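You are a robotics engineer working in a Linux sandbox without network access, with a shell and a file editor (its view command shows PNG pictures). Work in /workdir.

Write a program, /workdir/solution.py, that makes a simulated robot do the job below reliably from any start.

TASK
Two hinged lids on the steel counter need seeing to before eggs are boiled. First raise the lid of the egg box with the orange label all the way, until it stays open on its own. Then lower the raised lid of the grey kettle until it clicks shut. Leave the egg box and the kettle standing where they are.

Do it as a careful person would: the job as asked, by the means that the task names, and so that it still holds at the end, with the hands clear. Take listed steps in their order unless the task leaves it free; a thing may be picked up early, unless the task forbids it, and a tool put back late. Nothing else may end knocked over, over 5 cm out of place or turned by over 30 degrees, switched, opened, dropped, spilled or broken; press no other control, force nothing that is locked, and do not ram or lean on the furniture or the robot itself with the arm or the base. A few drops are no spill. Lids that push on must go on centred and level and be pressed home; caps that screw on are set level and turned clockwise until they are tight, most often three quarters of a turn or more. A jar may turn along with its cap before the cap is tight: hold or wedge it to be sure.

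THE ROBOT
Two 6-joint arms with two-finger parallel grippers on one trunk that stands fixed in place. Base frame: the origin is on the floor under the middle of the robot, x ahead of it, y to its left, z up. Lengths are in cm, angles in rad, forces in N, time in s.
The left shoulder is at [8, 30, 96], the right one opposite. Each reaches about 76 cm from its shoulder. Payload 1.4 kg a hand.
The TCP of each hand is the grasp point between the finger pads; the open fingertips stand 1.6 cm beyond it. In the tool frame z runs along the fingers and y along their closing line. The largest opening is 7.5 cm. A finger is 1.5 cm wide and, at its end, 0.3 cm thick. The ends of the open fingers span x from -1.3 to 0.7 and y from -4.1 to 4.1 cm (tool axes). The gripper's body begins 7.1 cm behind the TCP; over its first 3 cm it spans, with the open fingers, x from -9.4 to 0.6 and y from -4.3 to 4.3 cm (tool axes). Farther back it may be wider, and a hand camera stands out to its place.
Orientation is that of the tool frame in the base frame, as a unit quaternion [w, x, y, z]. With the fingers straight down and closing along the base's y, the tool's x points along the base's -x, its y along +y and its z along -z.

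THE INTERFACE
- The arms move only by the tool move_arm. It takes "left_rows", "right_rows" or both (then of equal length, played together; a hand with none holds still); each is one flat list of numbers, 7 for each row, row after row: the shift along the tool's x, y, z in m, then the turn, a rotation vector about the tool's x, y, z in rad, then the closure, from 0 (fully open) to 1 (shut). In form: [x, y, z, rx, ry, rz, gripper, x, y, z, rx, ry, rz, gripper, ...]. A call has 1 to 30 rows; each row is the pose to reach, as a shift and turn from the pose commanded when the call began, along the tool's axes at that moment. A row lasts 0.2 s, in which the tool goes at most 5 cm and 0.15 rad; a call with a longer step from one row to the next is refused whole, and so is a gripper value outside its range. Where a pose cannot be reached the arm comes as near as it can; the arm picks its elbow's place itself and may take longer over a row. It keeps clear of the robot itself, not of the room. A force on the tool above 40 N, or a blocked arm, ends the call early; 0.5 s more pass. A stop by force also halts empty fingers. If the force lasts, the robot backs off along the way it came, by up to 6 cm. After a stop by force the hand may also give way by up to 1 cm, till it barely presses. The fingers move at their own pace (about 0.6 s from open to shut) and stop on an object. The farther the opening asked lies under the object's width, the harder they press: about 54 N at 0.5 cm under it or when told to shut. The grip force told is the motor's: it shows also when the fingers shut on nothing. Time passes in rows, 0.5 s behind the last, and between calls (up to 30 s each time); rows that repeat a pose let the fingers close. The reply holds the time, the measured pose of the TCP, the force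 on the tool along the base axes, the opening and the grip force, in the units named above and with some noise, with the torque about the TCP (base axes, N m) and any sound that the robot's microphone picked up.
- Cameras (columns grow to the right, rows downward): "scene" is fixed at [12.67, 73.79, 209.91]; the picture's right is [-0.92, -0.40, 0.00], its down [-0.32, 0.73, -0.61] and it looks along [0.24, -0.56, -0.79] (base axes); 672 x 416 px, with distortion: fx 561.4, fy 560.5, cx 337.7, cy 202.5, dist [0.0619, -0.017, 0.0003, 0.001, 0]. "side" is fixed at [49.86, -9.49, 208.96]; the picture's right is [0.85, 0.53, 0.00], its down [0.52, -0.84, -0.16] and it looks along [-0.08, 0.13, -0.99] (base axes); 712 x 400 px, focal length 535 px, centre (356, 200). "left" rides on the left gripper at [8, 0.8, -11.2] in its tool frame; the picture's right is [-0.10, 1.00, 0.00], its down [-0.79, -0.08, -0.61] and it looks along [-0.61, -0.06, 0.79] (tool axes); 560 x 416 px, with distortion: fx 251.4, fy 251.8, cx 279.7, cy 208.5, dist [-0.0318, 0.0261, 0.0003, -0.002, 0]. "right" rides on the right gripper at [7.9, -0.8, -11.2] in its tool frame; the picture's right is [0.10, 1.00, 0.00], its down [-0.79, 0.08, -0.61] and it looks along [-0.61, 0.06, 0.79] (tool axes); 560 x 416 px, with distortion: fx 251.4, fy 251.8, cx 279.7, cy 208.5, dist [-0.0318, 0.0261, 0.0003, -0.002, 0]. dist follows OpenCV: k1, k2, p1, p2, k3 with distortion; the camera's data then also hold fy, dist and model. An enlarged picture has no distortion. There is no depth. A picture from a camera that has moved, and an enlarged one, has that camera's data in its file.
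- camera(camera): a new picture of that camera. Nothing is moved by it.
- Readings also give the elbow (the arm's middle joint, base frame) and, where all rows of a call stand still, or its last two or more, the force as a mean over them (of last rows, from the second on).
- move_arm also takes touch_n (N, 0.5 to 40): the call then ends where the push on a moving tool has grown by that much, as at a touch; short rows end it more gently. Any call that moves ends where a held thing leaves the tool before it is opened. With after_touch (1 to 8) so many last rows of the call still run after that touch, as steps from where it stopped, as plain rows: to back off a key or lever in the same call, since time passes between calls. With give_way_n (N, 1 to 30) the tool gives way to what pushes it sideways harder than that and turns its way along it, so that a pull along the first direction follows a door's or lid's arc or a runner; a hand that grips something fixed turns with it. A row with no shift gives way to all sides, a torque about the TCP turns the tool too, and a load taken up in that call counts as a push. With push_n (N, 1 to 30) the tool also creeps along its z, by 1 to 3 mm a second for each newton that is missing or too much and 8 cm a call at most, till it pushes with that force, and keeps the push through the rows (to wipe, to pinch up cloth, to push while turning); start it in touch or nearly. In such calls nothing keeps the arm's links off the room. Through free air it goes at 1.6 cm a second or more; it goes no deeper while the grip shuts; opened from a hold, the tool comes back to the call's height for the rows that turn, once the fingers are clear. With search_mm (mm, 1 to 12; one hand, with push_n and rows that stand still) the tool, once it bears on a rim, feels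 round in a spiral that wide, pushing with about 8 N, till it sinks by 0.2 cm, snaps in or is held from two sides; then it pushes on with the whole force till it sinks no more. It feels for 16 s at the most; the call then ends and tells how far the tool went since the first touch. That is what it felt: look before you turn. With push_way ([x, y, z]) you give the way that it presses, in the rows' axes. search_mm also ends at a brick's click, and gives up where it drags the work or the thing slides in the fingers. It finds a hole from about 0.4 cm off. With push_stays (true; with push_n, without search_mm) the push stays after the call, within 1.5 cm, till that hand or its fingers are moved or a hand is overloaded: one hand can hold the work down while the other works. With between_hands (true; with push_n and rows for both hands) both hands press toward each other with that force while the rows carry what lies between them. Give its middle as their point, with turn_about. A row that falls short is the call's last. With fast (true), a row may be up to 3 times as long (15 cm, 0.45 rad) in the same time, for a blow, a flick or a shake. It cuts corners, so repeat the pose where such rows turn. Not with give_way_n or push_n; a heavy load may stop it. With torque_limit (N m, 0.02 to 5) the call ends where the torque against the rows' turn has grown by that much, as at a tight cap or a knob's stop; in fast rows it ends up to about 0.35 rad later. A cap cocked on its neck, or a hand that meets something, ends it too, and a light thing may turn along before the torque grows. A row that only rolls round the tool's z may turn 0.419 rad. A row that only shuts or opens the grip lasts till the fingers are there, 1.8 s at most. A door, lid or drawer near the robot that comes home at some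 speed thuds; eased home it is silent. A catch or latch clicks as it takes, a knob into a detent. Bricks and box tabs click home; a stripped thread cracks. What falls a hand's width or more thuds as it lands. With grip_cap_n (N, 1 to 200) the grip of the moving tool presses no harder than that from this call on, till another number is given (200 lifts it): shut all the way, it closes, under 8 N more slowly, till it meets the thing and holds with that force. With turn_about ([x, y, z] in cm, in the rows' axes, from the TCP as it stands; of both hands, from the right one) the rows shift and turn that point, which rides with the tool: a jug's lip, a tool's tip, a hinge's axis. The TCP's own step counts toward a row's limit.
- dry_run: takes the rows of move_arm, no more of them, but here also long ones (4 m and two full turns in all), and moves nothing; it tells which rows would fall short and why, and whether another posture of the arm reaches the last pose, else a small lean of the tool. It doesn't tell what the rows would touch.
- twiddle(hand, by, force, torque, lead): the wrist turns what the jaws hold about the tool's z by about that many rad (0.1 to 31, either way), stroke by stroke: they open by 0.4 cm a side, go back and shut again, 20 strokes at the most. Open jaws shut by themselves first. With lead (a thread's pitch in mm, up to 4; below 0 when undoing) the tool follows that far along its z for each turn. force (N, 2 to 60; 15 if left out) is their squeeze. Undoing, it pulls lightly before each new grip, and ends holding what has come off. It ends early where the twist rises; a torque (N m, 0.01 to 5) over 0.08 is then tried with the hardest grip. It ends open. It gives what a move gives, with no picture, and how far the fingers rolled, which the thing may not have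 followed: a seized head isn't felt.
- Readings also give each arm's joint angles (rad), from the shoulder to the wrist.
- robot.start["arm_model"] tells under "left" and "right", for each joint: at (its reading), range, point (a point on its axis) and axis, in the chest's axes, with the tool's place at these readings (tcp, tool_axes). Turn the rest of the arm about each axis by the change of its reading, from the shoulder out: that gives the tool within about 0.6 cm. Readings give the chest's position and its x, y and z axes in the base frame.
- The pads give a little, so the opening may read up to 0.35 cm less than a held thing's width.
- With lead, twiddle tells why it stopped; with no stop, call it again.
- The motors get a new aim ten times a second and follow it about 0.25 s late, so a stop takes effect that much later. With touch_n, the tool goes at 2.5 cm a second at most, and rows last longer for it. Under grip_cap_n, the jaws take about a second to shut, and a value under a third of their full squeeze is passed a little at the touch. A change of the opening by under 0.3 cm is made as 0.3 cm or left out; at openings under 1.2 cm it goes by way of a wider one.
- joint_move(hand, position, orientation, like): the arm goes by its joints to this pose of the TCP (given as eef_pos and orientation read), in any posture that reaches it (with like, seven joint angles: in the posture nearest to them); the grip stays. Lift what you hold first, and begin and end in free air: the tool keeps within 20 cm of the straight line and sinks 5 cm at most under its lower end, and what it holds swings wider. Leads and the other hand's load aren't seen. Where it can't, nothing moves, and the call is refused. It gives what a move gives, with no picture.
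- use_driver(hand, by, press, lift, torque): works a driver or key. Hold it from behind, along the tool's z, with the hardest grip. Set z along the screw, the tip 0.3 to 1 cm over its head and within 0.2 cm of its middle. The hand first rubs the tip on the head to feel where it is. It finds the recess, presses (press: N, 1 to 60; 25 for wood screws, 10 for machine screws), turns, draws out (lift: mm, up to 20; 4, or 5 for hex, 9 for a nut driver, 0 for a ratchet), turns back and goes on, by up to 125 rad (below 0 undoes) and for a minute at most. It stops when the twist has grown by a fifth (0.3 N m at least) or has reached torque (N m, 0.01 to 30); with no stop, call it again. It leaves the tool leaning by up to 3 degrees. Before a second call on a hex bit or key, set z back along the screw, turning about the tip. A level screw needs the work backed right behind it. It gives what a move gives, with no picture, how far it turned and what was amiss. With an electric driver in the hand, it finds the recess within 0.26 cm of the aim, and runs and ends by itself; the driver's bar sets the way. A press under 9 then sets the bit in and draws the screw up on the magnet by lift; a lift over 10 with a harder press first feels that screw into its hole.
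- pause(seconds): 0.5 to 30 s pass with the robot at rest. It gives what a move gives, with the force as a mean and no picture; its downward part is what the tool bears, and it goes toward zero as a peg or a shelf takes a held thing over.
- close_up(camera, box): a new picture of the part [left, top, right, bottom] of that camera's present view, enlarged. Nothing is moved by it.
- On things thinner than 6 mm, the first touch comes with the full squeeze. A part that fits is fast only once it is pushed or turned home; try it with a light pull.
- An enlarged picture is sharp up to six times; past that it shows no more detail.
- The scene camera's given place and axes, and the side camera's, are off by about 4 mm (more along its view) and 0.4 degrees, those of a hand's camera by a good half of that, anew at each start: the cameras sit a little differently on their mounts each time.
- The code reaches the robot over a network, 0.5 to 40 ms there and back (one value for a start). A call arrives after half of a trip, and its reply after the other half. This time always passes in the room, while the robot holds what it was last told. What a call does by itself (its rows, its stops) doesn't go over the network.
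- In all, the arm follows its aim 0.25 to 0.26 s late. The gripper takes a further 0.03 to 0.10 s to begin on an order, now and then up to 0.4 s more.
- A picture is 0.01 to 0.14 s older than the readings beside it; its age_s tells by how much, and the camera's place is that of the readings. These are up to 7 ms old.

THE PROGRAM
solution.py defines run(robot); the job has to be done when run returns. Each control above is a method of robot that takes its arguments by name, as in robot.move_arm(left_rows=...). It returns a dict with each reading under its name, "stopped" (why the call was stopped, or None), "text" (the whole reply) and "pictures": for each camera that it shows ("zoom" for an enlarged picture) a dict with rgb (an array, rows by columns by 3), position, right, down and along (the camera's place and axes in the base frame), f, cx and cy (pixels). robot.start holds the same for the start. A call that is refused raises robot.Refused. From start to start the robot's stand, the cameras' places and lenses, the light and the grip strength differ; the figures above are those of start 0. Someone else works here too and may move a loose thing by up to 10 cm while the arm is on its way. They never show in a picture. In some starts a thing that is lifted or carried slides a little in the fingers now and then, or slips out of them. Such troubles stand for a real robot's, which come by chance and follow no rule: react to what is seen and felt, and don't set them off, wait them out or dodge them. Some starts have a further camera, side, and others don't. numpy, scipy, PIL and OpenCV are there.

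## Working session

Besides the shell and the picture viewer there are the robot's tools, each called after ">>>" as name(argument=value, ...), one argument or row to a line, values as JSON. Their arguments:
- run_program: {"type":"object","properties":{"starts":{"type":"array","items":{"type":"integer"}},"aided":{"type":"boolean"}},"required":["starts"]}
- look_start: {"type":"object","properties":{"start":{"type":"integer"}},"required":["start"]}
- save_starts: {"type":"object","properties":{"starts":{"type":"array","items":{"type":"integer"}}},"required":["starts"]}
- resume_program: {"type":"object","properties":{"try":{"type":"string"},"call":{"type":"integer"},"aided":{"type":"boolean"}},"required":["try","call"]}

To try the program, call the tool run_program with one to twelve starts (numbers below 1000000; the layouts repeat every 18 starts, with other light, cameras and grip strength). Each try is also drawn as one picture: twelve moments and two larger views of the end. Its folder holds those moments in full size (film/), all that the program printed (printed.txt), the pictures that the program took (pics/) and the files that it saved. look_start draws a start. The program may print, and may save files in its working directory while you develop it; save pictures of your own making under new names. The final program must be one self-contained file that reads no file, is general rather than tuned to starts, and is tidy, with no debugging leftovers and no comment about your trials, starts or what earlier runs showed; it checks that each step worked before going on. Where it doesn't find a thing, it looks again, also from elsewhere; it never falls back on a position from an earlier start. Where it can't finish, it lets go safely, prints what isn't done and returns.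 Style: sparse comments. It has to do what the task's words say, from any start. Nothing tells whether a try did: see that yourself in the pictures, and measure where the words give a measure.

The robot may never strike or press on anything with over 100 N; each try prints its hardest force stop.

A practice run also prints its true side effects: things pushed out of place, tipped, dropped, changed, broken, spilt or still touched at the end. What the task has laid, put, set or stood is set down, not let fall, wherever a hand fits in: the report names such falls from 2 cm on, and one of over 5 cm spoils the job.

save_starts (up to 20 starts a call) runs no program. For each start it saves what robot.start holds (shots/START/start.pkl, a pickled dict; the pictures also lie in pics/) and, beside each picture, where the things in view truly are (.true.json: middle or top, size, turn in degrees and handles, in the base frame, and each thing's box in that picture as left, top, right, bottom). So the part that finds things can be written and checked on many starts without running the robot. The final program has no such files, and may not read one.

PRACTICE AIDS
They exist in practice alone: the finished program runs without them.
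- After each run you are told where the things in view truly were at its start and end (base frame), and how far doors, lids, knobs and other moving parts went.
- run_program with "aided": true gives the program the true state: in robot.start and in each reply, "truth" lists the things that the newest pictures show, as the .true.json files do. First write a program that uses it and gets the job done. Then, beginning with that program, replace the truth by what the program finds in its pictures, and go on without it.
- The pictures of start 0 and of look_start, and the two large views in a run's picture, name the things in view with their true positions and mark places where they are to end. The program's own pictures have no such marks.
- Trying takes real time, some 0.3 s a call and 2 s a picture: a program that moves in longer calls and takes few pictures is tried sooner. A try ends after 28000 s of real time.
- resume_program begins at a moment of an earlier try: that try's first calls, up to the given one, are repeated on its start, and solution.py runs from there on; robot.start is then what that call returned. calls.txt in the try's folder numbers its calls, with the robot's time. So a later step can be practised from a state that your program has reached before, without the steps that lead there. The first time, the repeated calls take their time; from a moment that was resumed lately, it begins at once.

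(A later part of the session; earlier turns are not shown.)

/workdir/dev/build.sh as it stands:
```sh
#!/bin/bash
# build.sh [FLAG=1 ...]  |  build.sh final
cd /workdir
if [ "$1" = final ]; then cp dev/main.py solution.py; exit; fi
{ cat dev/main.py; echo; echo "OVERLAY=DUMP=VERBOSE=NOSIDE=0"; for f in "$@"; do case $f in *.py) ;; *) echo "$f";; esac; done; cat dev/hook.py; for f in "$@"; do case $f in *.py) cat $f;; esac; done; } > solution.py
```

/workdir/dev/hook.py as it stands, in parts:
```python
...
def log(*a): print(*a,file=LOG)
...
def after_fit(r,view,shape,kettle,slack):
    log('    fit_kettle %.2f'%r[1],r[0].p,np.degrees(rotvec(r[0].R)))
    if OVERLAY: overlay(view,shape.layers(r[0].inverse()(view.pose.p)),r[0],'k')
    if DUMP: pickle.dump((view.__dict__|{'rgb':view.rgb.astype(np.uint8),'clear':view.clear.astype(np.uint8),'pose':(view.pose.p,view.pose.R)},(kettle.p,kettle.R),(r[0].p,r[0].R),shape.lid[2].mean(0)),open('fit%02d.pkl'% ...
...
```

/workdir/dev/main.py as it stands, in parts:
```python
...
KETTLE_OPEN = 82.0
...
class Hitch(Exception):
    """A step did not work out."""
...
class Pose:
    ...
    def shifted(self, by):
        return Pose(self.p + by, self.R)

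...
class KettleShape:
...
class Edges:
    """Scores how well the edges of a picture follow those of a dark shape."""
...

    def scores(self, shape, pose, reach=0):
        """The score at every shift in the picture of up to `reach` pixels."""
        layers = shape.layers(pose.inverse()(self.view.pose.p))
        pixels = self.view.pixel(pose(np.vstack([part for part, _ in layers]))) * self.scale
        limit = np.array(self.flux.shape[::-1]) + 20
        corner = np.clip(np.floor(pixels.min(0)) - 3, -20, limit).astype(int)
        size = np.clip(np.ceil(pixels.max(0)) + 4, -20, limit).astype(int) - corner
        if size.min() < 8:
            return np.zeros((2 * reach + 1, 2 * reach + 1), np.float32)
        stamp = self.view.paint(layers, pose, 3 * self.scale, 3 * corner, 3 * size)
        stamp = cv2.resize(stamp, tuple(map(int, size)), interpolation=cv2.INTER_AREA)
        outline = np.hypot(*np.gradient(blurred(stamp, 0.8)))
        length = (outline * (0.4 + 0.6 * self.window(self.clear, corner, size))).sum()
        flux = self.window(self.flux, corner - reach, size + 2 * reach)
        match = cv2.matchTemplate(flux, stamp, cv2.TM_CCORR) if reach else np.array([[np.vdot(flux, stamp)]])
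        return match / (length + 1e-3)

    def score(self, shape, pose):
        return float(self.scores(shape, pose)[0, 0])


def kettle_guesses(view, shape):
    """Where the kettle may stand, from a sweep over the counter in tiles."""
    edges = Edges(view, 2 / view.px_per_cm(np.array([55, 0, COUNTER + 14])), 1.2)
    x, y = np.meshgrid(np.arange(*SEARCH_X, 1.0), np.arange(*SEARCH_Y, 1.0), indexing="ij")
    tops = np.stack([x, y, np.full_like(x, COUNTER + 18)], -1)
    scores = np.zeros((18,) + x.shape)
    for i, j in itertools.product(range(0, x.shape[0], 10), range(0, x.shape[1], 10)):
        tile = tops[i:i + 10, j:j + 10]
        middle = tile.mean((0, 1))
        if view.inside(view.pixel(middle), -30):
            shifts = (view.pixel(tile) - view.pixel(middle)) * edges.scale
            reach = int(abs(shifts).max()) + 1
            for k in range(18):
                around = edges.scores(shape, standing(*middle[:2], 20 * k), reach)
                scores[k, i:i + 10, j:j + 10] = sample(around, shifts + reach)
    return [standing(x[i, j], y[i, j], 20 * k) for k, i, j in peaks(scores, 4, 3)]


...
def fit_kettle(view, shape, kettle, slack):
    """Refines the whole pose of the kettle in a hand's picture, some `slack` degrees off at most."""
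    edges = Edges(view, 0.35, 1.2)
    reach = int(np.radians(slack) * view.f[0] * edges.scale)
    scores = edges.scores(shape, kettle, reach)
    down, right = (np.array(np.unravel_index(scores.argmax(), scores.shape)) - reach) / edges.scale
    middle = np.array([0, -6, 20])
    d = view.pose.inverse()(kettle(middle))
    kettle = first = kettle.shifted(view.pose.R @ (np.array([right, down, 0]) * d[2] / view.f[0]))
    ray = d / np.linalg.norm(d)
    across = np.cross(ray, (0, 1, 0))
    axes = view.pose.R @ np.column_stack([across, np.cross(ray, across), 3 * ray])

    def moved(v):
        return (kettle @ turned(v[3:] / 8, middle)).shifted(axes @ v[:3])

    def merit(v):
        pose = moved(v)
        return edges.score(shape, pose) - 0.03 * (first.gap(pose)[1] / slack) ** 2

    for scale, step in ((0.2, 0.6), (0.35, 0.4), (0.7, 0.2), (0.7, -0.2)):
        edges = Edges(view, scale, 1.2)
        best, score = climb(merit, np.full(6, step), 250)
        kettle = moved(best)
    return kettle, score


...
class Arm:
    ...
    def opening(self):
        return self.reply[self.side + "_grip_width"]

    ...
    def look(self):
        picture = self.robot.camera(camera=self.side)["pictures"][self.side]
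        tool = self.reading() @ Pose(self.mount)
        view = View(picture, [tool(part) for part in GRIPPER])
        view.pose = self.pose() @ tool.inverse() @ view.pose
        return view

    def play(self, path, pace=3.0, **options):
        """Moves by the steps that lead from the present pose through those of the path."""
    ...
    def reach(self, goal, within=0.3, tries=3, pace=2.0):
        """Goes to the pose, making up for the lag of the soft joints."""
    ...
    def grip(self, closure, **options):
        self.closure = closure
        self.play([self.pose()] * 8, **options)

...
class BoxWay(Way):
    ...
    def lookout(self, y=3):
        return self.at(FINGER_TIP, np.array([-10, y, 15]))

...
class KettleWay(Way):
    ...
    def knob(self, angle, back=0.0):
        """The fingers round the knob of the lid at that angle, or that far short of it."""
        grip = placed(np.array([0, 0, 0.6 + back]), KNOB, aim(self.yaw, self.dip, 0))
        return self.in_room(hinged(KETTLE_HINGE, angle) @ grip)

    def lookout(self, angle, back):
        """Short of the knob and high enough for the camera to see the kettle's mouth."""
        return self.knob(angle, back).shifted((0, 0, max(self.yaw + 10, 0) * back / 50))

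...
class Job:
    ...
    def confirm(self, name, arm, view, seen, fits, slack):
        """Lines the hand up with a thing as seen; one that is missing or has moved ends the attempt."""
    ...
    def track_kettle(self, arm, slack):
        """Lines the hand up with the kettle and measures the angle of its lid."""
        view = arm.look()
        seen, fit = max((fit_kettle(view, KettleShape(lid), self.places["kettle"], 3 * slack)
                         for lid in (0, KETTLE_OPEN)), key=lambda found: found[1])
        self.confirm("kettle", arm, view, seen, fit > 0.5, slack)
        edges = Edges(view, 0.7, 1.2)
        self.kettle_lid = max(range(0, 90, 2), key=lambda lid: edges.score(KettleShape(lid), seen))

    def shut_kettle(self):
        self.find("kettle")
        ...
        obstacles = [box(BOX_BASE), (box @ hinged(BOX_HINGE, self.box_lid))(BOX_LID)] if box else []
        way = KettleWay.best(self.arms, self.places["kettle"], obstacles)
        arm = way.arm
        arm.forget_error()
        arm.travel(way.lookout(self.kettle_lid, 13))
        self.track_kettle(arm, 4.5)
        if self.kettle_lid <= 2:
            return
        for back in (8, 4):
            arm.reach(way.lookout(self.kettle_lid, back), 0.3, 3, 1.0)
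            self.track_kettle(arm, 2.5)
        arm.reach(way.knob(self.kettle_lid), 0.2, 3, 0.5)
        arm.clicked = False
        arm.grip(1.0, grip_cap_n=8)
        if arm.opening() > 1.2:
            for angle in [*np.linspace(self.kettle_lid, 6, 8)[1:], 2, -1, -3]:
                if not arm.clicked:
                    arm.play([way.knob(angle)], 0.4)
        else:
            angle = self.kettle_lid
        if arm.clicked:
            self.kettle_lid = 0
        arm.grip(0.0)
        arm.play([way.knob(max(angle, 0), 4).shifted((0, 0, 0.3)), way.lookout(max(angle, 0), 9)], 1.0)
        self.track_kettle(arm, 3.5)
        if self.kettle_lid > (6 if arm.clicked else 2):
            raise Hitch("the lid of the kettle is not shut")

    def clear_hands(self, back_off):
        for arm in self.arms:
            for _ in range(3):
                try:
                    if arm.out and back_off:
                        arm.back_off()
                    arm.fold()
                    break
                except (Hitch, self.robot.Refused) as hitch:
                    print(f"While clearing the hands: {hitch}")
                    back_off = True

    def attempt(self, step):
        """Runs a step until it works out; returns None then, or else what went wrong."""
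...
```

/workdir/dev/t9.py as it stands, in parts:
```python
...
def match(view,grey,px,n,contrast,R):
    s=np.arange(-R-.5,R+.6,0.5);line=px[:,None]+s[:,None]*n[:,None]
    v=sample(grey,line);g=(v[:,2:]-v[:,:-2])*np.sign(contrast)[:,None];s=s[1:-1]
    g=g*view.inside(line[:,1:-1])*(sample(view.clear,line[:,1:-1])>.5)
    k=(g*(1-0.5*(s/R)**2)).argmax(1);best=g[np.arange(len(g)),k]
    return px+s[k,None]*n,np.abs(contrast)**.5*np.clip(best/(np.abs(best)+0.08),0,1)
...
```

View /tmp/a.png

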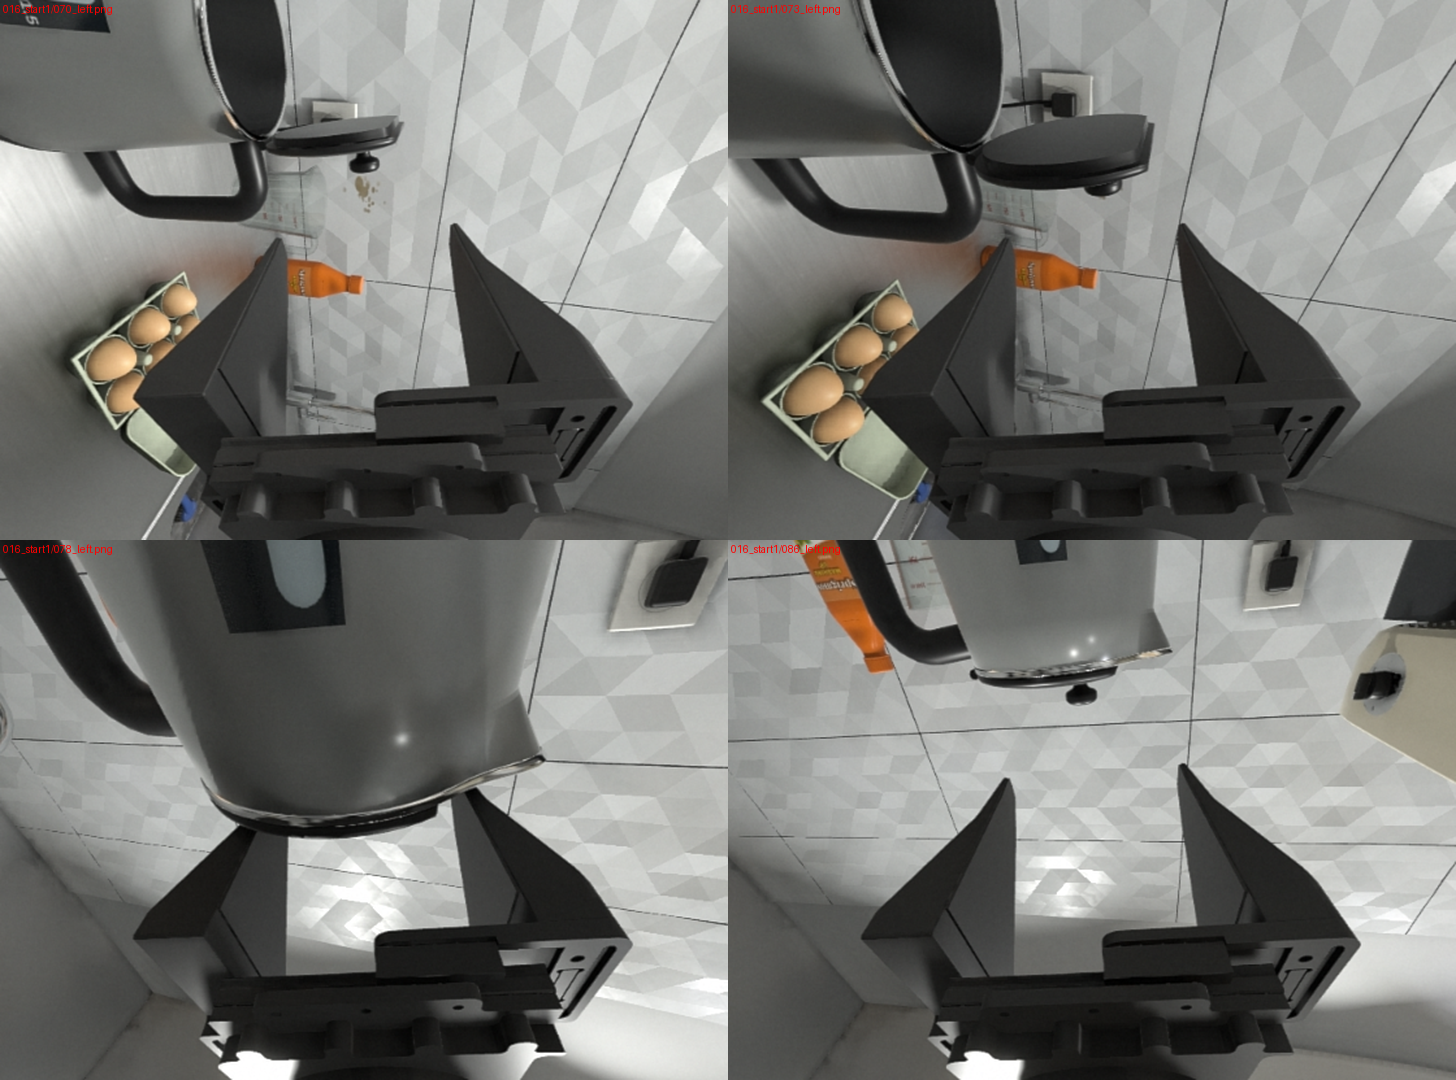

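```bash
cd /workdir && python3 - <<'E'
s=open('dev/main.py').read()
def rep(a,b):
    global s
    assert s.count(a)==1,(a,s.count(a))
    s=s.replace(a,b)
rep('''    def scores(self, shape, pose, reach=0):
        """The score at every shift in the picture of up to `reach` pixels."""
''','''    def match(self, shape, pose, reach=0):
        """The length of outline that is matched at each shift of up to `reach` pixels, and its whole length."""
''')
rep('''            return np.zeros((2 * reach + 1, 2 * reach + 1), np.float32)
''','''            return np.zeros((2 * reach + 1, 2 * reach + 1), np.float32), 1.0
''')
rep('''        match = cv2.matchTemplate(flux, stamp, cv2.TM_CCORR) if reach else np.array([[np.vdot(flux, stamp)]])
        return match / (length + 1e-3)

    def score(self, shape, pose):
        return float(self.scores(shape, pose)[0, 0])
''','''        matched = cv2.matchTemplate(flux, stamp, cv2.TM_CCORR) if reach else np.vdot(flux, stamp)
        return matched, length + 1e-3

    def score(self, shape, pose, reach=0):
        matched, length = self.match(shape, pose, reach)
        return matched / length

    def support(self, shape, pose):
        """Like the score, but fair between shapes whose outlines differ in length."""
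        matched, length = self.match(shape, pose)
        return matched - 0.3 * length
''')
rep('''            return np.zeros((2 * reach + 1, 2 * reach + 1), np.float32), 1.0
''','''            return np.zeros((2 * reach + 1, 2 * reach + 1), np.float32).squeeze(), 1.0
''')
rep("around = edges.scores(shape","around = edges.score(shape")
rep("scores = edges.scores(shape, kettle, reach)","scores = edges.score(shape, kettle, reach)")
rep('''        view = arm.look()
        seen, fit = max((fit_kettle(view, KettleShape(lid), self.places["kettle"], 3 * slack)
                         for lid in (0, KETTLE_OPEN)), key=lambda found: found[1])
        self.confirm("kettle", arm, view, seen, fit > 0.5, slack)
        edges = Edges(view, 0.7, 1.2)
        self.kettle_lid = max(range(0, 90, 2), key=lambda lid: edges.score(KettleShape(lid), seen))
''','''        view = arm.look()
        edges = Edges(view, 0.7, 1.2)
        fits = [(shape, *fit_kettle(view, shape, self.places["kettle"], 3 * slack))
                for shape in (KettleShape(0), KettleShape(KETTLE_OPEN))]
        _, seen, fit = max(fits, key=lambda found: edges.support(*found[:2]))
        self.confirm("kettle", arm, view, seen, fit > 0.5, slack)
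        self.kettle_lid = max(range(0, 90, 2), key=lambda lid: edges.support(KettleShape(lid), seen))
''')
rep('''        for back in (8, 4):
            arm.reach(way.lookout(self.kettle_lid, back), 0.3, 3, 1.0)
            self.track_kettle(arm, 2.5)
        arm.reach(way.knob(self.kettle_lid), 0.2, 3, 0.5)
        arm.clicked = False
        arm.grip(1.0, grip_cap_n=8)
        if arm.opening() > 1.2:
            for angle in [*np.linspace(self.kettle_lid, 6, 8)[1:], 2, -1, -3]:
                if not arm.clicked:
                    arm.play([way.knob(angle)], 0.4)
        else:
            angle = self.kettle_lid
        if arm.clicked:
            self.kettle_lid = 0
        arm.grip(0.0)
        arm.play([way.knob(max(angle, 0), 4).shifted((0, 0, 0.3)), way.lookout(max(angle, 0), 9)], 1.0)
        self.track_kettle(arm, 3.5)
''','''        angle = self.kettle_lid
        arm.reach(way.lookout(angle, 13), 2.0, 1)
        for back in (8, 4):
            arm.reach(way.lookout(angle, back), 0.3, 3, 1.0)
            self.track_kettle(arm, 2.5)
            if abs(self.kettle_lid - angle) > 10:
                raise Hitch("the lid of the kettle has moved")
            angle = self.kettle_lid
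        arm.reach(way.knob(angle), 0.2, 3, 0.5)
        arm.clicked = False
        arm.grip(1.0, grip_cap_n=8)
        if arm.opening() < 1.2:
            raise Hitch("the fingers missed the knob")
        for lower in [*np.linspace(angle, min(angle, 6), 8)[1:], 2, -1, -3]:
            if not arm.clicked:
                arm.play([way.knob(lower)], 0.4)
                angle = max(lower, 0)
        self.kettle_lid = 0
        arm.grip(0.0)
        arm.play([way.knob(angle, 4).shifted((0, 0, 0.3)), way.lookout(angle, 11)], 1.0)
        self.track_kettle(arm, 3.5)
''')
open('dev/main.py','w').write(s)
h=open('dev/hook.py').read()
h=h.replace("log('    fit_kettle %.2f'%r[1],","log('    fit_kettle %.2f sup %.0f'%(r[1],Edges(view,0.7,1.2).support(shape,r[0])),")
open('dev/hook.py','w').write(h)
E
dev/build.sh OVERLAY=1 DUMP=1 VERBOSE=1; python3 -c "import solution"; rm -f log.txt; grep -n "scores(" dev/main.py
```

```text
(no output)
```

>>> run_program(
  starts=[1,2,3,4,5,6,7,8],
  aided=true,
)

```text
start 1: the program ran to its end; ended at 122 s after 79 calls; force stops 0; side effects: none; picture: runs/017_start1/film.png
truly, at the start (base frame, cm): egg box lid middle [58.0, -17.0, 96.9], turned to -0.0 degrees (shut 0.0, open 150.0); kettle lid middle [60.1, 6.7, 116.6], turned to 81.8 degrees (shut 0.0, open 82.0); egg box middle [58.0, -17.0, 92.7], turned -180.0 degrees; kettle switch middle [50.3, 6.5, 93.2], turned to 0.0 degrees (shut 0.0, open 14.0); kettle middle [60.0, 8.9, 100.8], turned -90.0 degrees; mixer bowl middle [64.0, 50.2, 101.2], turned -90.0 degrees; stand mixer beater middle [64.0, 52.0, 102.7], turned to 0.0 degrees (shut 0.0, open 180.0); top sink unit drawer middle [62.5, -2.0, 78.7], slid to 0.0 (shut 0.0, open 47.5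); sponge middle [75.0, -35.0, 92.6]
truly, at the end (base frame, cm): egg box lid middle [58.0, -28.1, 95.1], turned to 150.0 degrees (shut 0.0, open 150.0); kettle lid middle [60.5, 11.6, 110.9], turned to -0.0 degrees (shut 0.0, open 82.0); egg middle [52.9, -19.5, 94.1], turned 120.0 degrees; egg middle [52.9, -14.5, 94.1], turned 60.0 degrees; egg middle [58.0, -19.5, 94.1], turned 1.0 degrees; kettle switch middle [50.8, 6.5, 93.2], turned to 0.0 degrees (shut 0.0, open 14.0); egg box middle [58.0, -17.0, 92.7], turned 180.0 degrees; egg middle [58.0, -14.5, 94.1], turned -60.0 degrees; egg middle [63.1, -19.5, 94.1], turned -120.0 degrees; kettle middle [60.5, 8.8, 100.8], turned -91.0 degrees; egg middle [63.1, -14.5, 94.1], turned -179.0 degrees; mixer bowl middle [64.0, 50.2, 101.2], turned -90.0 degrees; stand mixer beater middle [64.0, 52.0, 102.7], turned to 0.0 degrees (shut 0.0, open 180.0)
truly, parts that move: egg box lid turns from 0 (shut) to 150 (open) degrees: -0 at the start, -0 to 150 on the way, 150 at the end; kettle lid turns from 0 (shut) to 82 (open) degrees: 81.8 at the start, -0 to 81.8 on the way, -0 at the end; kettle switch turns from 0 (shut) to 14 (open) degrees: 0 at the start, 0 to 0 on the way, 0 at the end; stand mixer beater turns from 0 (shut) to 180 (open) degrees: 0 at the start, 0 to 0 on the way, 0 at the end; top sink unit drawer slides from 0 (shut) to 475 (open) mm: 0 at the start, 0 to 0 on the way, 0 at the end; second sink unit drawer slides from 0 (shut) to 475 (open) mm: 0 at the start, 0 to 0 on the way, 0 at the end; stand mixer speed dial turns from 0 (shut) to 120 (open) degrees: 0 at the start, 0 to 0 on the way, 0 at the end
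Done: the egg box is open and the kettle is shut.

start 2: the program ran to its end; ended at 125 s after 81 calls; force stops 0; side effects: none; picture: runs/017_start2/film.png
truly, at the start (base frame, cm): egg box lid middle [53.0, -17.0, 96.9], turned to -0.0 degrees (shut 0.0, open 150.0); kettle lid middle [55.1, 6.7, 116.6], turned to 81.8 degrees (shut 0.0, open 82.0); kettle switch middle [45.3, 6.5, 93.2], turned to 0.0 degrees (shut 0.0, open 14.0); kettle middle [55.0, 8.9, 100.8], turned -90.0 degrees; mixer bowl middle [59.0, 50.2, 101.2], turned -90.0 degrees; stand mixer beater middle [59.0, 52.0, 102.7], turned to 0.0 degrees (shut 0.0, open 180.0); egg box middle [53.0, -17.0, 92.7], turned -180.0 degrees
truly, at the end (base frame, cm): egg box lid middle [53.0, -28.2, 95.1], turned to 150.0 degrees (shut 0.0, open 150.0); kettle lid middle [53.9, 11.9, 110.9], turned to -0.0 degrees (shut 0.0, open 82.0); egg middle [47.9, -19.5, 94.1], turned 120.0 degrees; egg middle [47.9, -14.5, 94.1], turned 61.0 degrees; egg middle [53.0, -19.5, 94.1], turned 1.0 degrees; kettle switch middle [44.0, 6.9, 93.2], turned to 0.0 degrees (shut 0.0, open 14.0); egg box middle [53.0, -17.0, 92.7], turned -180.0 degrees; egg middle [53.0, -14.5, 94.1], turned -60.0 degrees; egg middle [58.1, -19.5, 94.1], turned -119.0 degrees; kettle middle [53.8, 9.1, 100.8], turned -92.0 degrees; egg middle [58.0, -14.5, 94.1], turned -179.0 degrees; mixer bowl middle [59.0, 50.2, 101.2], turned -90.0 degrees; stand mixer beater middle [59.0, 52.0, 102.7], turned to 0.0 degrees (shut 0.0, open 180.0)
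truly, parts that move: egg box lid turns from 0 (shut) to 150 (open) degrees: -0 at the start, -0 to 150 on the way, 150 at the end; kettle lid turns from 0 (shut) to 82 (open) degrees: 81.8 at the start, -0 to 81.9 on the way, -0 at the end; kettle switch turns from 0 (shut) to 14 (open) degrees: 0 at the start, 0 to 0 on the way, 0 at the end; stand mixer beater turns from 0 (shut) to 180 (open) degrees: 0 at the start, 0 to 0 on the way, 0 at the end; top sink unit drawer slides from 0 (shut) to 475 (open) mm: 0 at the start, 0 to 0 on the way, 0 at the end; second sink unit drawer slides from 0 (shut) to 475 (open) mm: 0 at the start, 0 to 0 on the way, 0 at the end; stand mixer speed dial turns from 0 (shut) to 120 (open) degrees: 0 at the start, 0 to 0 on the way, 0 at the end; stand mixer head turns from 0 (shut) to 50 (open) degrees: -0 at the start, -0 to -0 on the way, -0 at the end
Done: the egg box is open and the kettle is shut.

start 3: the program ran to its end; ended at 122 s after 80 calls; force stops 0; side effects: none; picture: runs/017_start3/film.png
truly, at the start (base frame, cm): egg box lid middle [53.0, -7.0, 96.9], turned to -0.0 degrees (shut 0.0, open 150.0); kettle lid middle [55.1, 16.7, 116.6], turned to 81.8 degrees (shut 0.0, open 82.0); kettle switch middle [45.3, 16.5, 93.2], turned to 0.0 degrees (shut 0.0, open 14.0); kettle middle [55.0, 18.9, 100.8], turned -90.0 degrees; top sink unit drawer middle [57.5, 8.0, 78.7], slid to 0.0 (shut 0.0, open 47.5); mixer bowl middle [59.0, 60.2, 101.2], turned -90.0 degrees; egg box middle [53.0, -7.0, 92.7], turned -180.0 degrees
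truly, at the end (base frame, cm): egg box lid middle [53.1, -18.3, 95.1], turned to 150.0 degrees (shut 0.0, open 150.0); kettle lid middle [55.1, 22.7, 110.9], turned to -0.0 degrees (shut 0.0, open 82.0); kettle switch middle [45.5, 17.3, 93.2], turned to 0.0 degrees (shut 0.0, open 14.0); egg middle [47.9, -9.7, 94.1], turned 121.0 degrees; kettle middle [55.1, 19.9, 100.8], turned -89.0 degrees; egg middle [47.9, -4.7, 94.1], turned 61.0 degrees; egg middle [53.0, -9.6, 94.1], turned 2.0 degrees; egg box middle [53.0, -7.1, 92.7], turned -179.0 degrees; egg middle [53.0, -4.6, 94.1], turned -59.0 degrees; egg middle [58.1, -9.6, 94.1], turned -119.0 degrees; egg middle [58.0, -4.6, 94.1], turned -178.0 degrees
truly, parts that move: egg box lid turns from 0 (shut) to 150 (open) degrees: -0 at the start, -0 to 150 on the way, 150 at the end; kettle lid turns from 0 (shut) to 82 (open) degrees: 81.8 at the start, -0 to 81.8 on the way, -0 at the end; kettle switch turns from 0 (shut) to 14 (open) degrees: 0 at the start, 0 to 0 on the way, 0 at the end; top sink unit drawer slides from 0 (shut) to 475 (open) mm: 0 at the start, 0 to 0 on the way, 0 at the end; second sink unit drawer slides from 0 (shut) to 475 (open) mm: 0 at the start, 0 to 0 on the way, 0 at the end; stand mixer speed dial turns from 0 (shut) to 120 (open) degrees: 0 at the start, 0 to 0 on the way, 0 at the end; stand mixer head turns from 0 (shut) to 50 (open) degrees: -0 at the start, -0 to -0 on the way, -0 at the end
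Done: the egg box is open and the kettle is shut.

start 4: the program ran to its end; ended at 122 s after 79 calls; force stops 0; side effects: none; picture: runs/017_start4/film.png
truly, at the start (base frame, cm): egg box lid middle [58.0, -17.0, 96.9], turned to -0.0 degrees (shut 0.0, open 150.0); kettle lid middle [60.1, 6.7, 116.6], turned to 81.8 degrees (shut 0.0, open 82.0); egg middle [52.9, -14.5, 94.1], turned 60.0 degrees; egg box middle [58.0, -17.0, 92.7], turned -180.0 degrees; kettle switch middle [50.3, 6.5, 93.2], turned to 0.0 degrees (shut 0.0, open 14.0); kettle middle [60.0, 8.9, 100.8], turned -90.0 degrees; mixer bowl middle [64.0, 50.2, 101.2], turned -90.0 degrees; stand mixer beater middle [64.0, 52.0, 102.7], turned to 0.0 degrees (shut 0.0, open 180.0); top sink unit drawer middle [62.5, -2.0, 78.7], slid to 0.0 (shut 0.0, open 47.5); sponge middle [75.0, -35.0, 92.6]
truly, at the end (base frame, cm): egg box lid middle [58.0, -28.2, 95.1], turned to 150.0 degrees (shut 0.0, open 150.0); kettle lid middle [60.2, 11.6, 110.9], turned to -0.0 degrees (shut 0.0, open 82.0); egg middle [52.9, -19.6, 94.1], turned 120.0 degrees; egg middle [52.9, -14.6, 94.1], turned 61.0 degrees; egg middle [58.0, -19.5, 94.1], turned 1.0 degrees; kettle switch middle [50.5, 6.4, 93.2], turned to 0.0 degrees (shut 0.0, open 14.0); egg box middle [58.0, -17.0, 92.7], turned -180.0 degrees; egg middle [58.0, -14.5, 94.1], turned -60.0 degrees; egg middle [63.1, -19.5, 94.1], turned -119.0 degrees; kettle middle [60.2, 8.8, 100.8], turned -90.0 degrees; egg middle [63.0, -14.6, 94.1], turned -179.0 degrees; mixer bowl middle [64.0, 50.2, 101.2], turned -90.0 degrees; stand mixer beater middle [64.0, 52.0, 102.7], turned to 0.0 degrees (shut 0.0, open 180.0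)
truly, parts that move: egg box lid turns from 0 (shut) to 150 (open) degrees: -0 at the start, -0 to 150 on the way, 150 at the end; kettle lid turns from 0 (shut) to 82 (open) degrees: 81.8 at the start, -0 to 82 on the way, -0 at the end; kettle switch turns from 0 (shut) to 14 (open) degrees: 0 at the start, 0 to 0 on the way, 0 at the end; stand mixer beater turns from 0 (shut) to 180 (open) degrees: 0 at the start, 0 to 0 on the way, 0 at the end; top sink unit drawer slides from 0 (shut) to 475 (open) mm: 0 at the start, 0 to 0 on the way, 0 at the end; second sink unit drawer slides from 0 (shut) to 475 (open) mm: 0 at the start, 0 to 0 on the way, 0 at the end; stand mixer speed dial turns from 0 (shut) to 120 (open) degrees: 0 at the start, 0 to 0 on the way, 0 at the end
Done: the egg box is open and the kettle is shut.

start 5: the program ran to its end; ended at 120 s after 75 calls; force stops 0; side effects: none; picture: runs/017_start5/film.png
truly, at the start (base frame, cm): egg box lid middle [53.0, -17.0, 96.9], turned to -0.0 degrees (shut 0.0, open 150.0); kettle lid middle [55.1, 6.7, 116.6], turned to 81.8 degrees (shut 0.0, open 82.0); kettle switch middle [45.3, 6.5, 93.2], turned to 0.0 degrees (shut 0.0, open 14.0); kettle middle [55.0, 8.9, 100.8], turned -90.0 degrees; mixer bowl middle [59.0, 50.2, 101.2], turned -90.0 degrees; stand mixer beater middle [59.0, 52.0, 102.7], turned to 0.0 degrees (shut 0.0, open 180.0); egg box middle [53.0, -17.0, 92.7], turned -180.0 degrees
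truly, at the end (base frame, cm): egg box lid middle [53.0, -28.1, 95.1], turned to 150.0 degrees (shut 0.0, open 150.0); kettle lid middle [54.8, 11.7, 110.9], turned to -0.0 degrees (shut 0.0, open 82.0); egg middle [47.9, -19.4, 94.1], turned 120.0 degrees; egg middle [48.0, -14.4, 94.1], turned 60.0 degrees; egg middle [53.0, -19.5, 94.1], turned 0.0 degrees; egg box middle [53.0, -17.0, 92.7], turned 180.0 degrees; kettle switch middle [45.2, 6.4, 93.2], turned to 0.0 degrees (shut 0.0, open 14.0); egg middle [53.1, -14.5, 94.1], turned -60.0 degrees; egg middle [58.1, -19.5, 94.1], turned -120.0 degrees; kettle middle [54.8, 8.9, 100.8], turned -89.0 degrees; egg middle [58.1, -14.5, 94.1], turned -179.0 degrees; mixer bowl middle [59.0, 50.2, 101.2], turned -90.0 degrees; stand mixer beater middle [59.0, 52.0, 102.7], turned to 0.0 degrees (shut 0.0, open 180.0)
truly, parts that move: egg box lid turns from 0 (shut) to 150 (open) degrees: -0 at the start, -0 to 150 on the way, 150 at the end; kettle lid turns from 0 (shut) to 82 (open) degrees: 81.8 at the start, -0 to 81.8 on the way, -0 at the end; kettle switch turns from 0 (shut) to 14 (open) degrees: 0 at the start, 0 to 0 on the way, 0 at the end; stand mixer beater turns from 0 (shut) to 180 (open) degrees: 0 at the start, 0 to 0 on the way, 0 at the end; top sink unit drawer slides from 0 (shut) to 475 (open) mm: 0 at the start, 0 to 0 on the way, 0 at the end; second sink unit drawer slides from 0 (shut) to 475 (open) mm: 0 at the start, 0 to 0 on the way, 0 at the end; stand mixer speed dial turns from 0 (shut) to 120 (open) degrees: 0 at the start, 0 to 0 on the way, 0 at the end
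Done: the egg box is open and the kettle is shut.

start 6: the program ran to its end; ended at 124 s after 80 calls; force stops 0; side effects: none; picture: runs/017_start6/film.png
truly, at the start (base frame, cm): egg box lid middle [53.0, -7.0, 96.9], turned to -0.0 degrees (shut 0.0, open 150.0); kettle lid middle [55.1, 16.7, 116.6], turned to 81.8 degrees (shut 0.0, open 82.0); kettle switch middle [45.3, 16.5, 93.2], turned to 0.0 degrees (shut 0.0, open 14.0); kettle middle [55.0, 18.9, 100.8], turned -90.0 degrees; top sink unit drawer middle [57.5, 8.0, 78.7], slid to 0.0 (shut 0.0, open 47.5); mixer bowl middle [59.0, 60.2, 101.2], turned -90.0 degrees; stand mixer beater middle [59.0, 62.0, 102.7], turned to 0.0 degrees (shut 0.0, open 180.0); egg box middle [53.0, -7.0, 92.7], turned -180.0 degrees
truly, at the end (base frame, cm): egg box lid middle [53.1, -18.2, 95.1], turned to 150.0 degrees (shut 0.0, open 150.0); kettle lid middle [54.2, 21.9, 110.9], turned to -0.0 degrees (shut 0.0, open 82.0); kettle switch middle [44.5, 16.6, 93.2], turned to 0.0 degrees (shut 0.0, open 14.0); kettle middle [54.2, 19.1, 100.8], turned -90.0 degrees; egg middle [47.9, -9.6, 94.1], turned 121.0 degrees; egg middle [47.9, -4.6, 94.1], turned 61.0 degrees; egg middle [53.0, -9.6, 94.1], turned 1.0 degrees; egg box middle [53.0, -7.1, 92.7], turned -179.0 degrees; egg middle [53.0, -4.6, 94.1], turned -59.0 degrees; egg middle [58.1, -9.5, 94.1], turned -119.0 degrees; egg middle [58.0, -4.6, 94.1], turned -178.0 degrees
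truly, parts that move: egg box lid turns from 0 (shut) to 150 (open) degrees: -0 at the start, -0 to 150 on the way, 150 at the end; kettle lid turns from 0 (shut) to 82 (open) degrees: 81.8 at the start, -0 to 81.8 on the way, -0 at the end; kettle switch turns from 0 (shut) to 14 (open) degrees: 0 at the start, 0 to 0 on the way, 0 at the end; top sink unit drawer slides from 0 (shut) to 475 (open) mm: 0 at the start, 0 to 0 on the way, 0 at the end; stand mixer beater turns from 0 (shut) to 180 (open) degrees: 0 at the start, 0 to 0 on the way, 0 at the end; second sink unit drawer slides from 0 (shut) to 475 (open) mm: 0 at the start, 0 to 0 on the way, 0 at the end; stand mixer speed dial turns from 0 (shut) to 120 (open) degrees: 0 at the start, 0 to 0 on the way, 0 at the end; stand mixer head turns from 0 (shut) to 50 (open) degrees: -0 at the start, -0 to -0 on the way, -0 at the end
Done: the egg box is open and the kettle is shut.

start 7: the program ran to its end; ended at 121 s after 79 calls; force stops 0; side effects: none; picture: runs/017_start7/film.png
truly, at the start (base frame, cm): egg box lid middle [58.0, -17.0, 96.9], turned to -0.0 degrees (shut 0.0, open 150.0); kettle lid middle [60.1, 6.7, 116.6], turned to 81.8 degrees (shut 0.0, open 82.0); egg middle [52.9, -14.5, 94.1], turned 60.0 degrees; egg box middle [58.0, -17.0, 92.7], turned -180.0 degrees; kettle switch middle [50.3, 6.5, 93.2], turned to 0.0 degrees (shut 0.0, open 14.0); kettle middle [60.0, 8.9, 100.8], turned -90.0 degrees; mixer bowl middle [64.0, 50.2, 101.2], turned -90.0 degrees; stand mixer beater middle [64.0, 52.0, 102.7], turned to 0.0 degrees (shut 0.0, open 180.0); top sink unit drawer middle [62.5, -2.0, 78.7], slid to 0.0 (shut 0.0, open 47.5)
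truly, at the end (base frame, cm): egg box lid middle [58.1, -28.2, 95.1], turned to 150.0 degrees (shut 0.0, open 150.0); kettle lid middle [59.9, 11.7, 110.9], turned to -0.0 degrees (shut 0.0, open 82.0); egg middle [52.9, -19.6, 94.1], turned 121.0 degrees; egg middle [52.9, -14.7, 94.1], turned 61.0 degrees; egg middle [58.0, -19.6, 94.1], turned 2.0 degrees; kettle switch middle [50.3, 6.4, 93.2], turned to 0.0 degrees (shut 0.0, open 14.0); egg box middle [58.0, -17.1, 92.7], turned -179.0 degrees; egg middle [58.0, -14.6, 94.1], turned -59.0 degrees; egg middle [63.1, -19.5, 94.1], turned -119.0 degrees; kettle middle [59.9, 8.9, 100.8], turned -89.0 degrees; egg middle [63.0, -14.6, 94.1], turned -178.0 degrees; mixer bowl middle [64.0, 50.2, 101.2], turned -90.0 degrees; stand mixer beater middle [64.0, 52.0, 102.7], turned to 0.0 degrees (shut 0.0, open 180.0)
truly, parts that move: egg box lid turns from 0 (shut) to 150 (open) degrees: -0 at the start, -0 to 150 on the way, 150 at the end; kettle lid turns from 0 (shut) to 82 (open) degrees: 81.8 at the start, -0 to 82 on the way, -0 at the end; kettle switch turns from 0 (shut) to 14 (open) degrees: 0 at the start, 0 to 0 on the way, 0 at the end; stand mixer beater turns from 0 (shut) to 180 (open) degrees: 0 at the start, 0 to 0 on the way, 0 at the end; top sink unit drawer slides from 0 (shut) to 475 (open) mm: 0 at the start, 0 to 0 on the way, 0 at the end; second sink unit drawer slides from 0 (shut) to 475 (open) mm: 0 at the start, 0 to 0 on the way, 0 at the end; stand mixer speed dial turns from 0 (shut) to 120 (open) degrees: 0 at the start, 0 to 0 on the way, 0 at the end
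Done: the egg box is open and the kettle is shut.

start 8: the program ran to its end; ended at 121 s after 79 calls; force stops 0; side effects: none; picture: runs/017_start8/film.png
truly, at the start (base frame, cm): egg box lid middle [53.0, -17.0, 96.9], turned to -0.0 degrees (shut 0.0, open 150.0); kettle lid middle [55.1, 6.7, 116.6], turned to 81.8 degrees (shut 0.0, open 82.0); kettle switch middle [45.3, 6.5, 93.2], turned to 0.0 degrees (shut 0.0, open 14.0); kettle middle [55.0, 8.9, 100.8], turned -90.0 degrees; mixer bowl middle [59.0, 50.2, 101.2], turned -90.0 degrees; stand mixer beater middle [59.0, 52.0, 102.7], turned to 0.0 degrees (shut 0.0, open 180.0); egg box middle [53.0, -17.0, 92.7], turned -180.0 degrees
truly, at the end (base frame, cm): egg box lid middle [53.0, -28.2, 95.1], turned to 150.0 degrees (shut 0.0, open 150.0); kettle lid middle [54.5, 11.8, 110.9], turned to -0.0 degrees (shut 0.0, open 82.0); egg middle [47.9, -19.5, 94.1], turned 120.0 degrees; egg middle [47.9, -14.5, 94.1], turned 60.0 degrees; egg middle [53.0, -19.5, 94.1], turned 1.0 degrees; egg box middle [53.0, -17.0, 92.7], turned 180.0 degrees; kettle switch middle [44.9, 6.4, 93.2], turned to 0.0 degrees (shut 0.0, open 14.0); egg middle [53.1, -14.5, 94.1], turned -60.0 degrees; egg middle [58.1, -19.5, 94.1], turned -120.0 degrees; kettle middle [54.5, 9.0, 100.8], turned -88.0 degrees; egg middle [58.1, -14.6, 94.1], turned -179.0 degrees; mixer bowl middle [59.0, 50.2, 101.2], turned -90.0 degrees; stand mixer beater middle [59.0, 52.0, 102.7], turned to 0.0 degrees (shut 0.0, open 180.0)
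truly, parts that move: egg box lid turns from 0 (shut) to 150 (open) degrees: -0 at the start, -0 to 150 on the way, 150 at the end; kettle lid turns from 0 (shut) to 82 (open) degrees: 81.8 at the start, -0 to 82 on the way, -0 at the end; kettle switch turns from 0 (shut) to 14 (open) degrees: 0 at the start, 0 to 0 on the way, 0 at the end; stand mixer beater turns from 0 (shut) to 180 (open) degrees: 0 at the start, 0 to 0 on the way, 0 at the end; top sink unit drawer slides from 0 (shut) to 475 (open) mm: 0 at the start, 0 to 0 on the way, 0 at the end; second sink unit drawer slides from 0 (shut) to 475 (open) mm: 0 at the start, 0 to 0 on the way, 0 at the end; stand mixer head turns from 0 (shut) to 50 (open) degrees: -0 at the start, -0 to -0 on the way, -0 at the end; stand mixer speed dial turns from 0 (shut) to 120 (open) degrees: 0 at the start, 0 to 0 on the way, 0 at the end
Done: the egg box is open and the kettle is shut.
```

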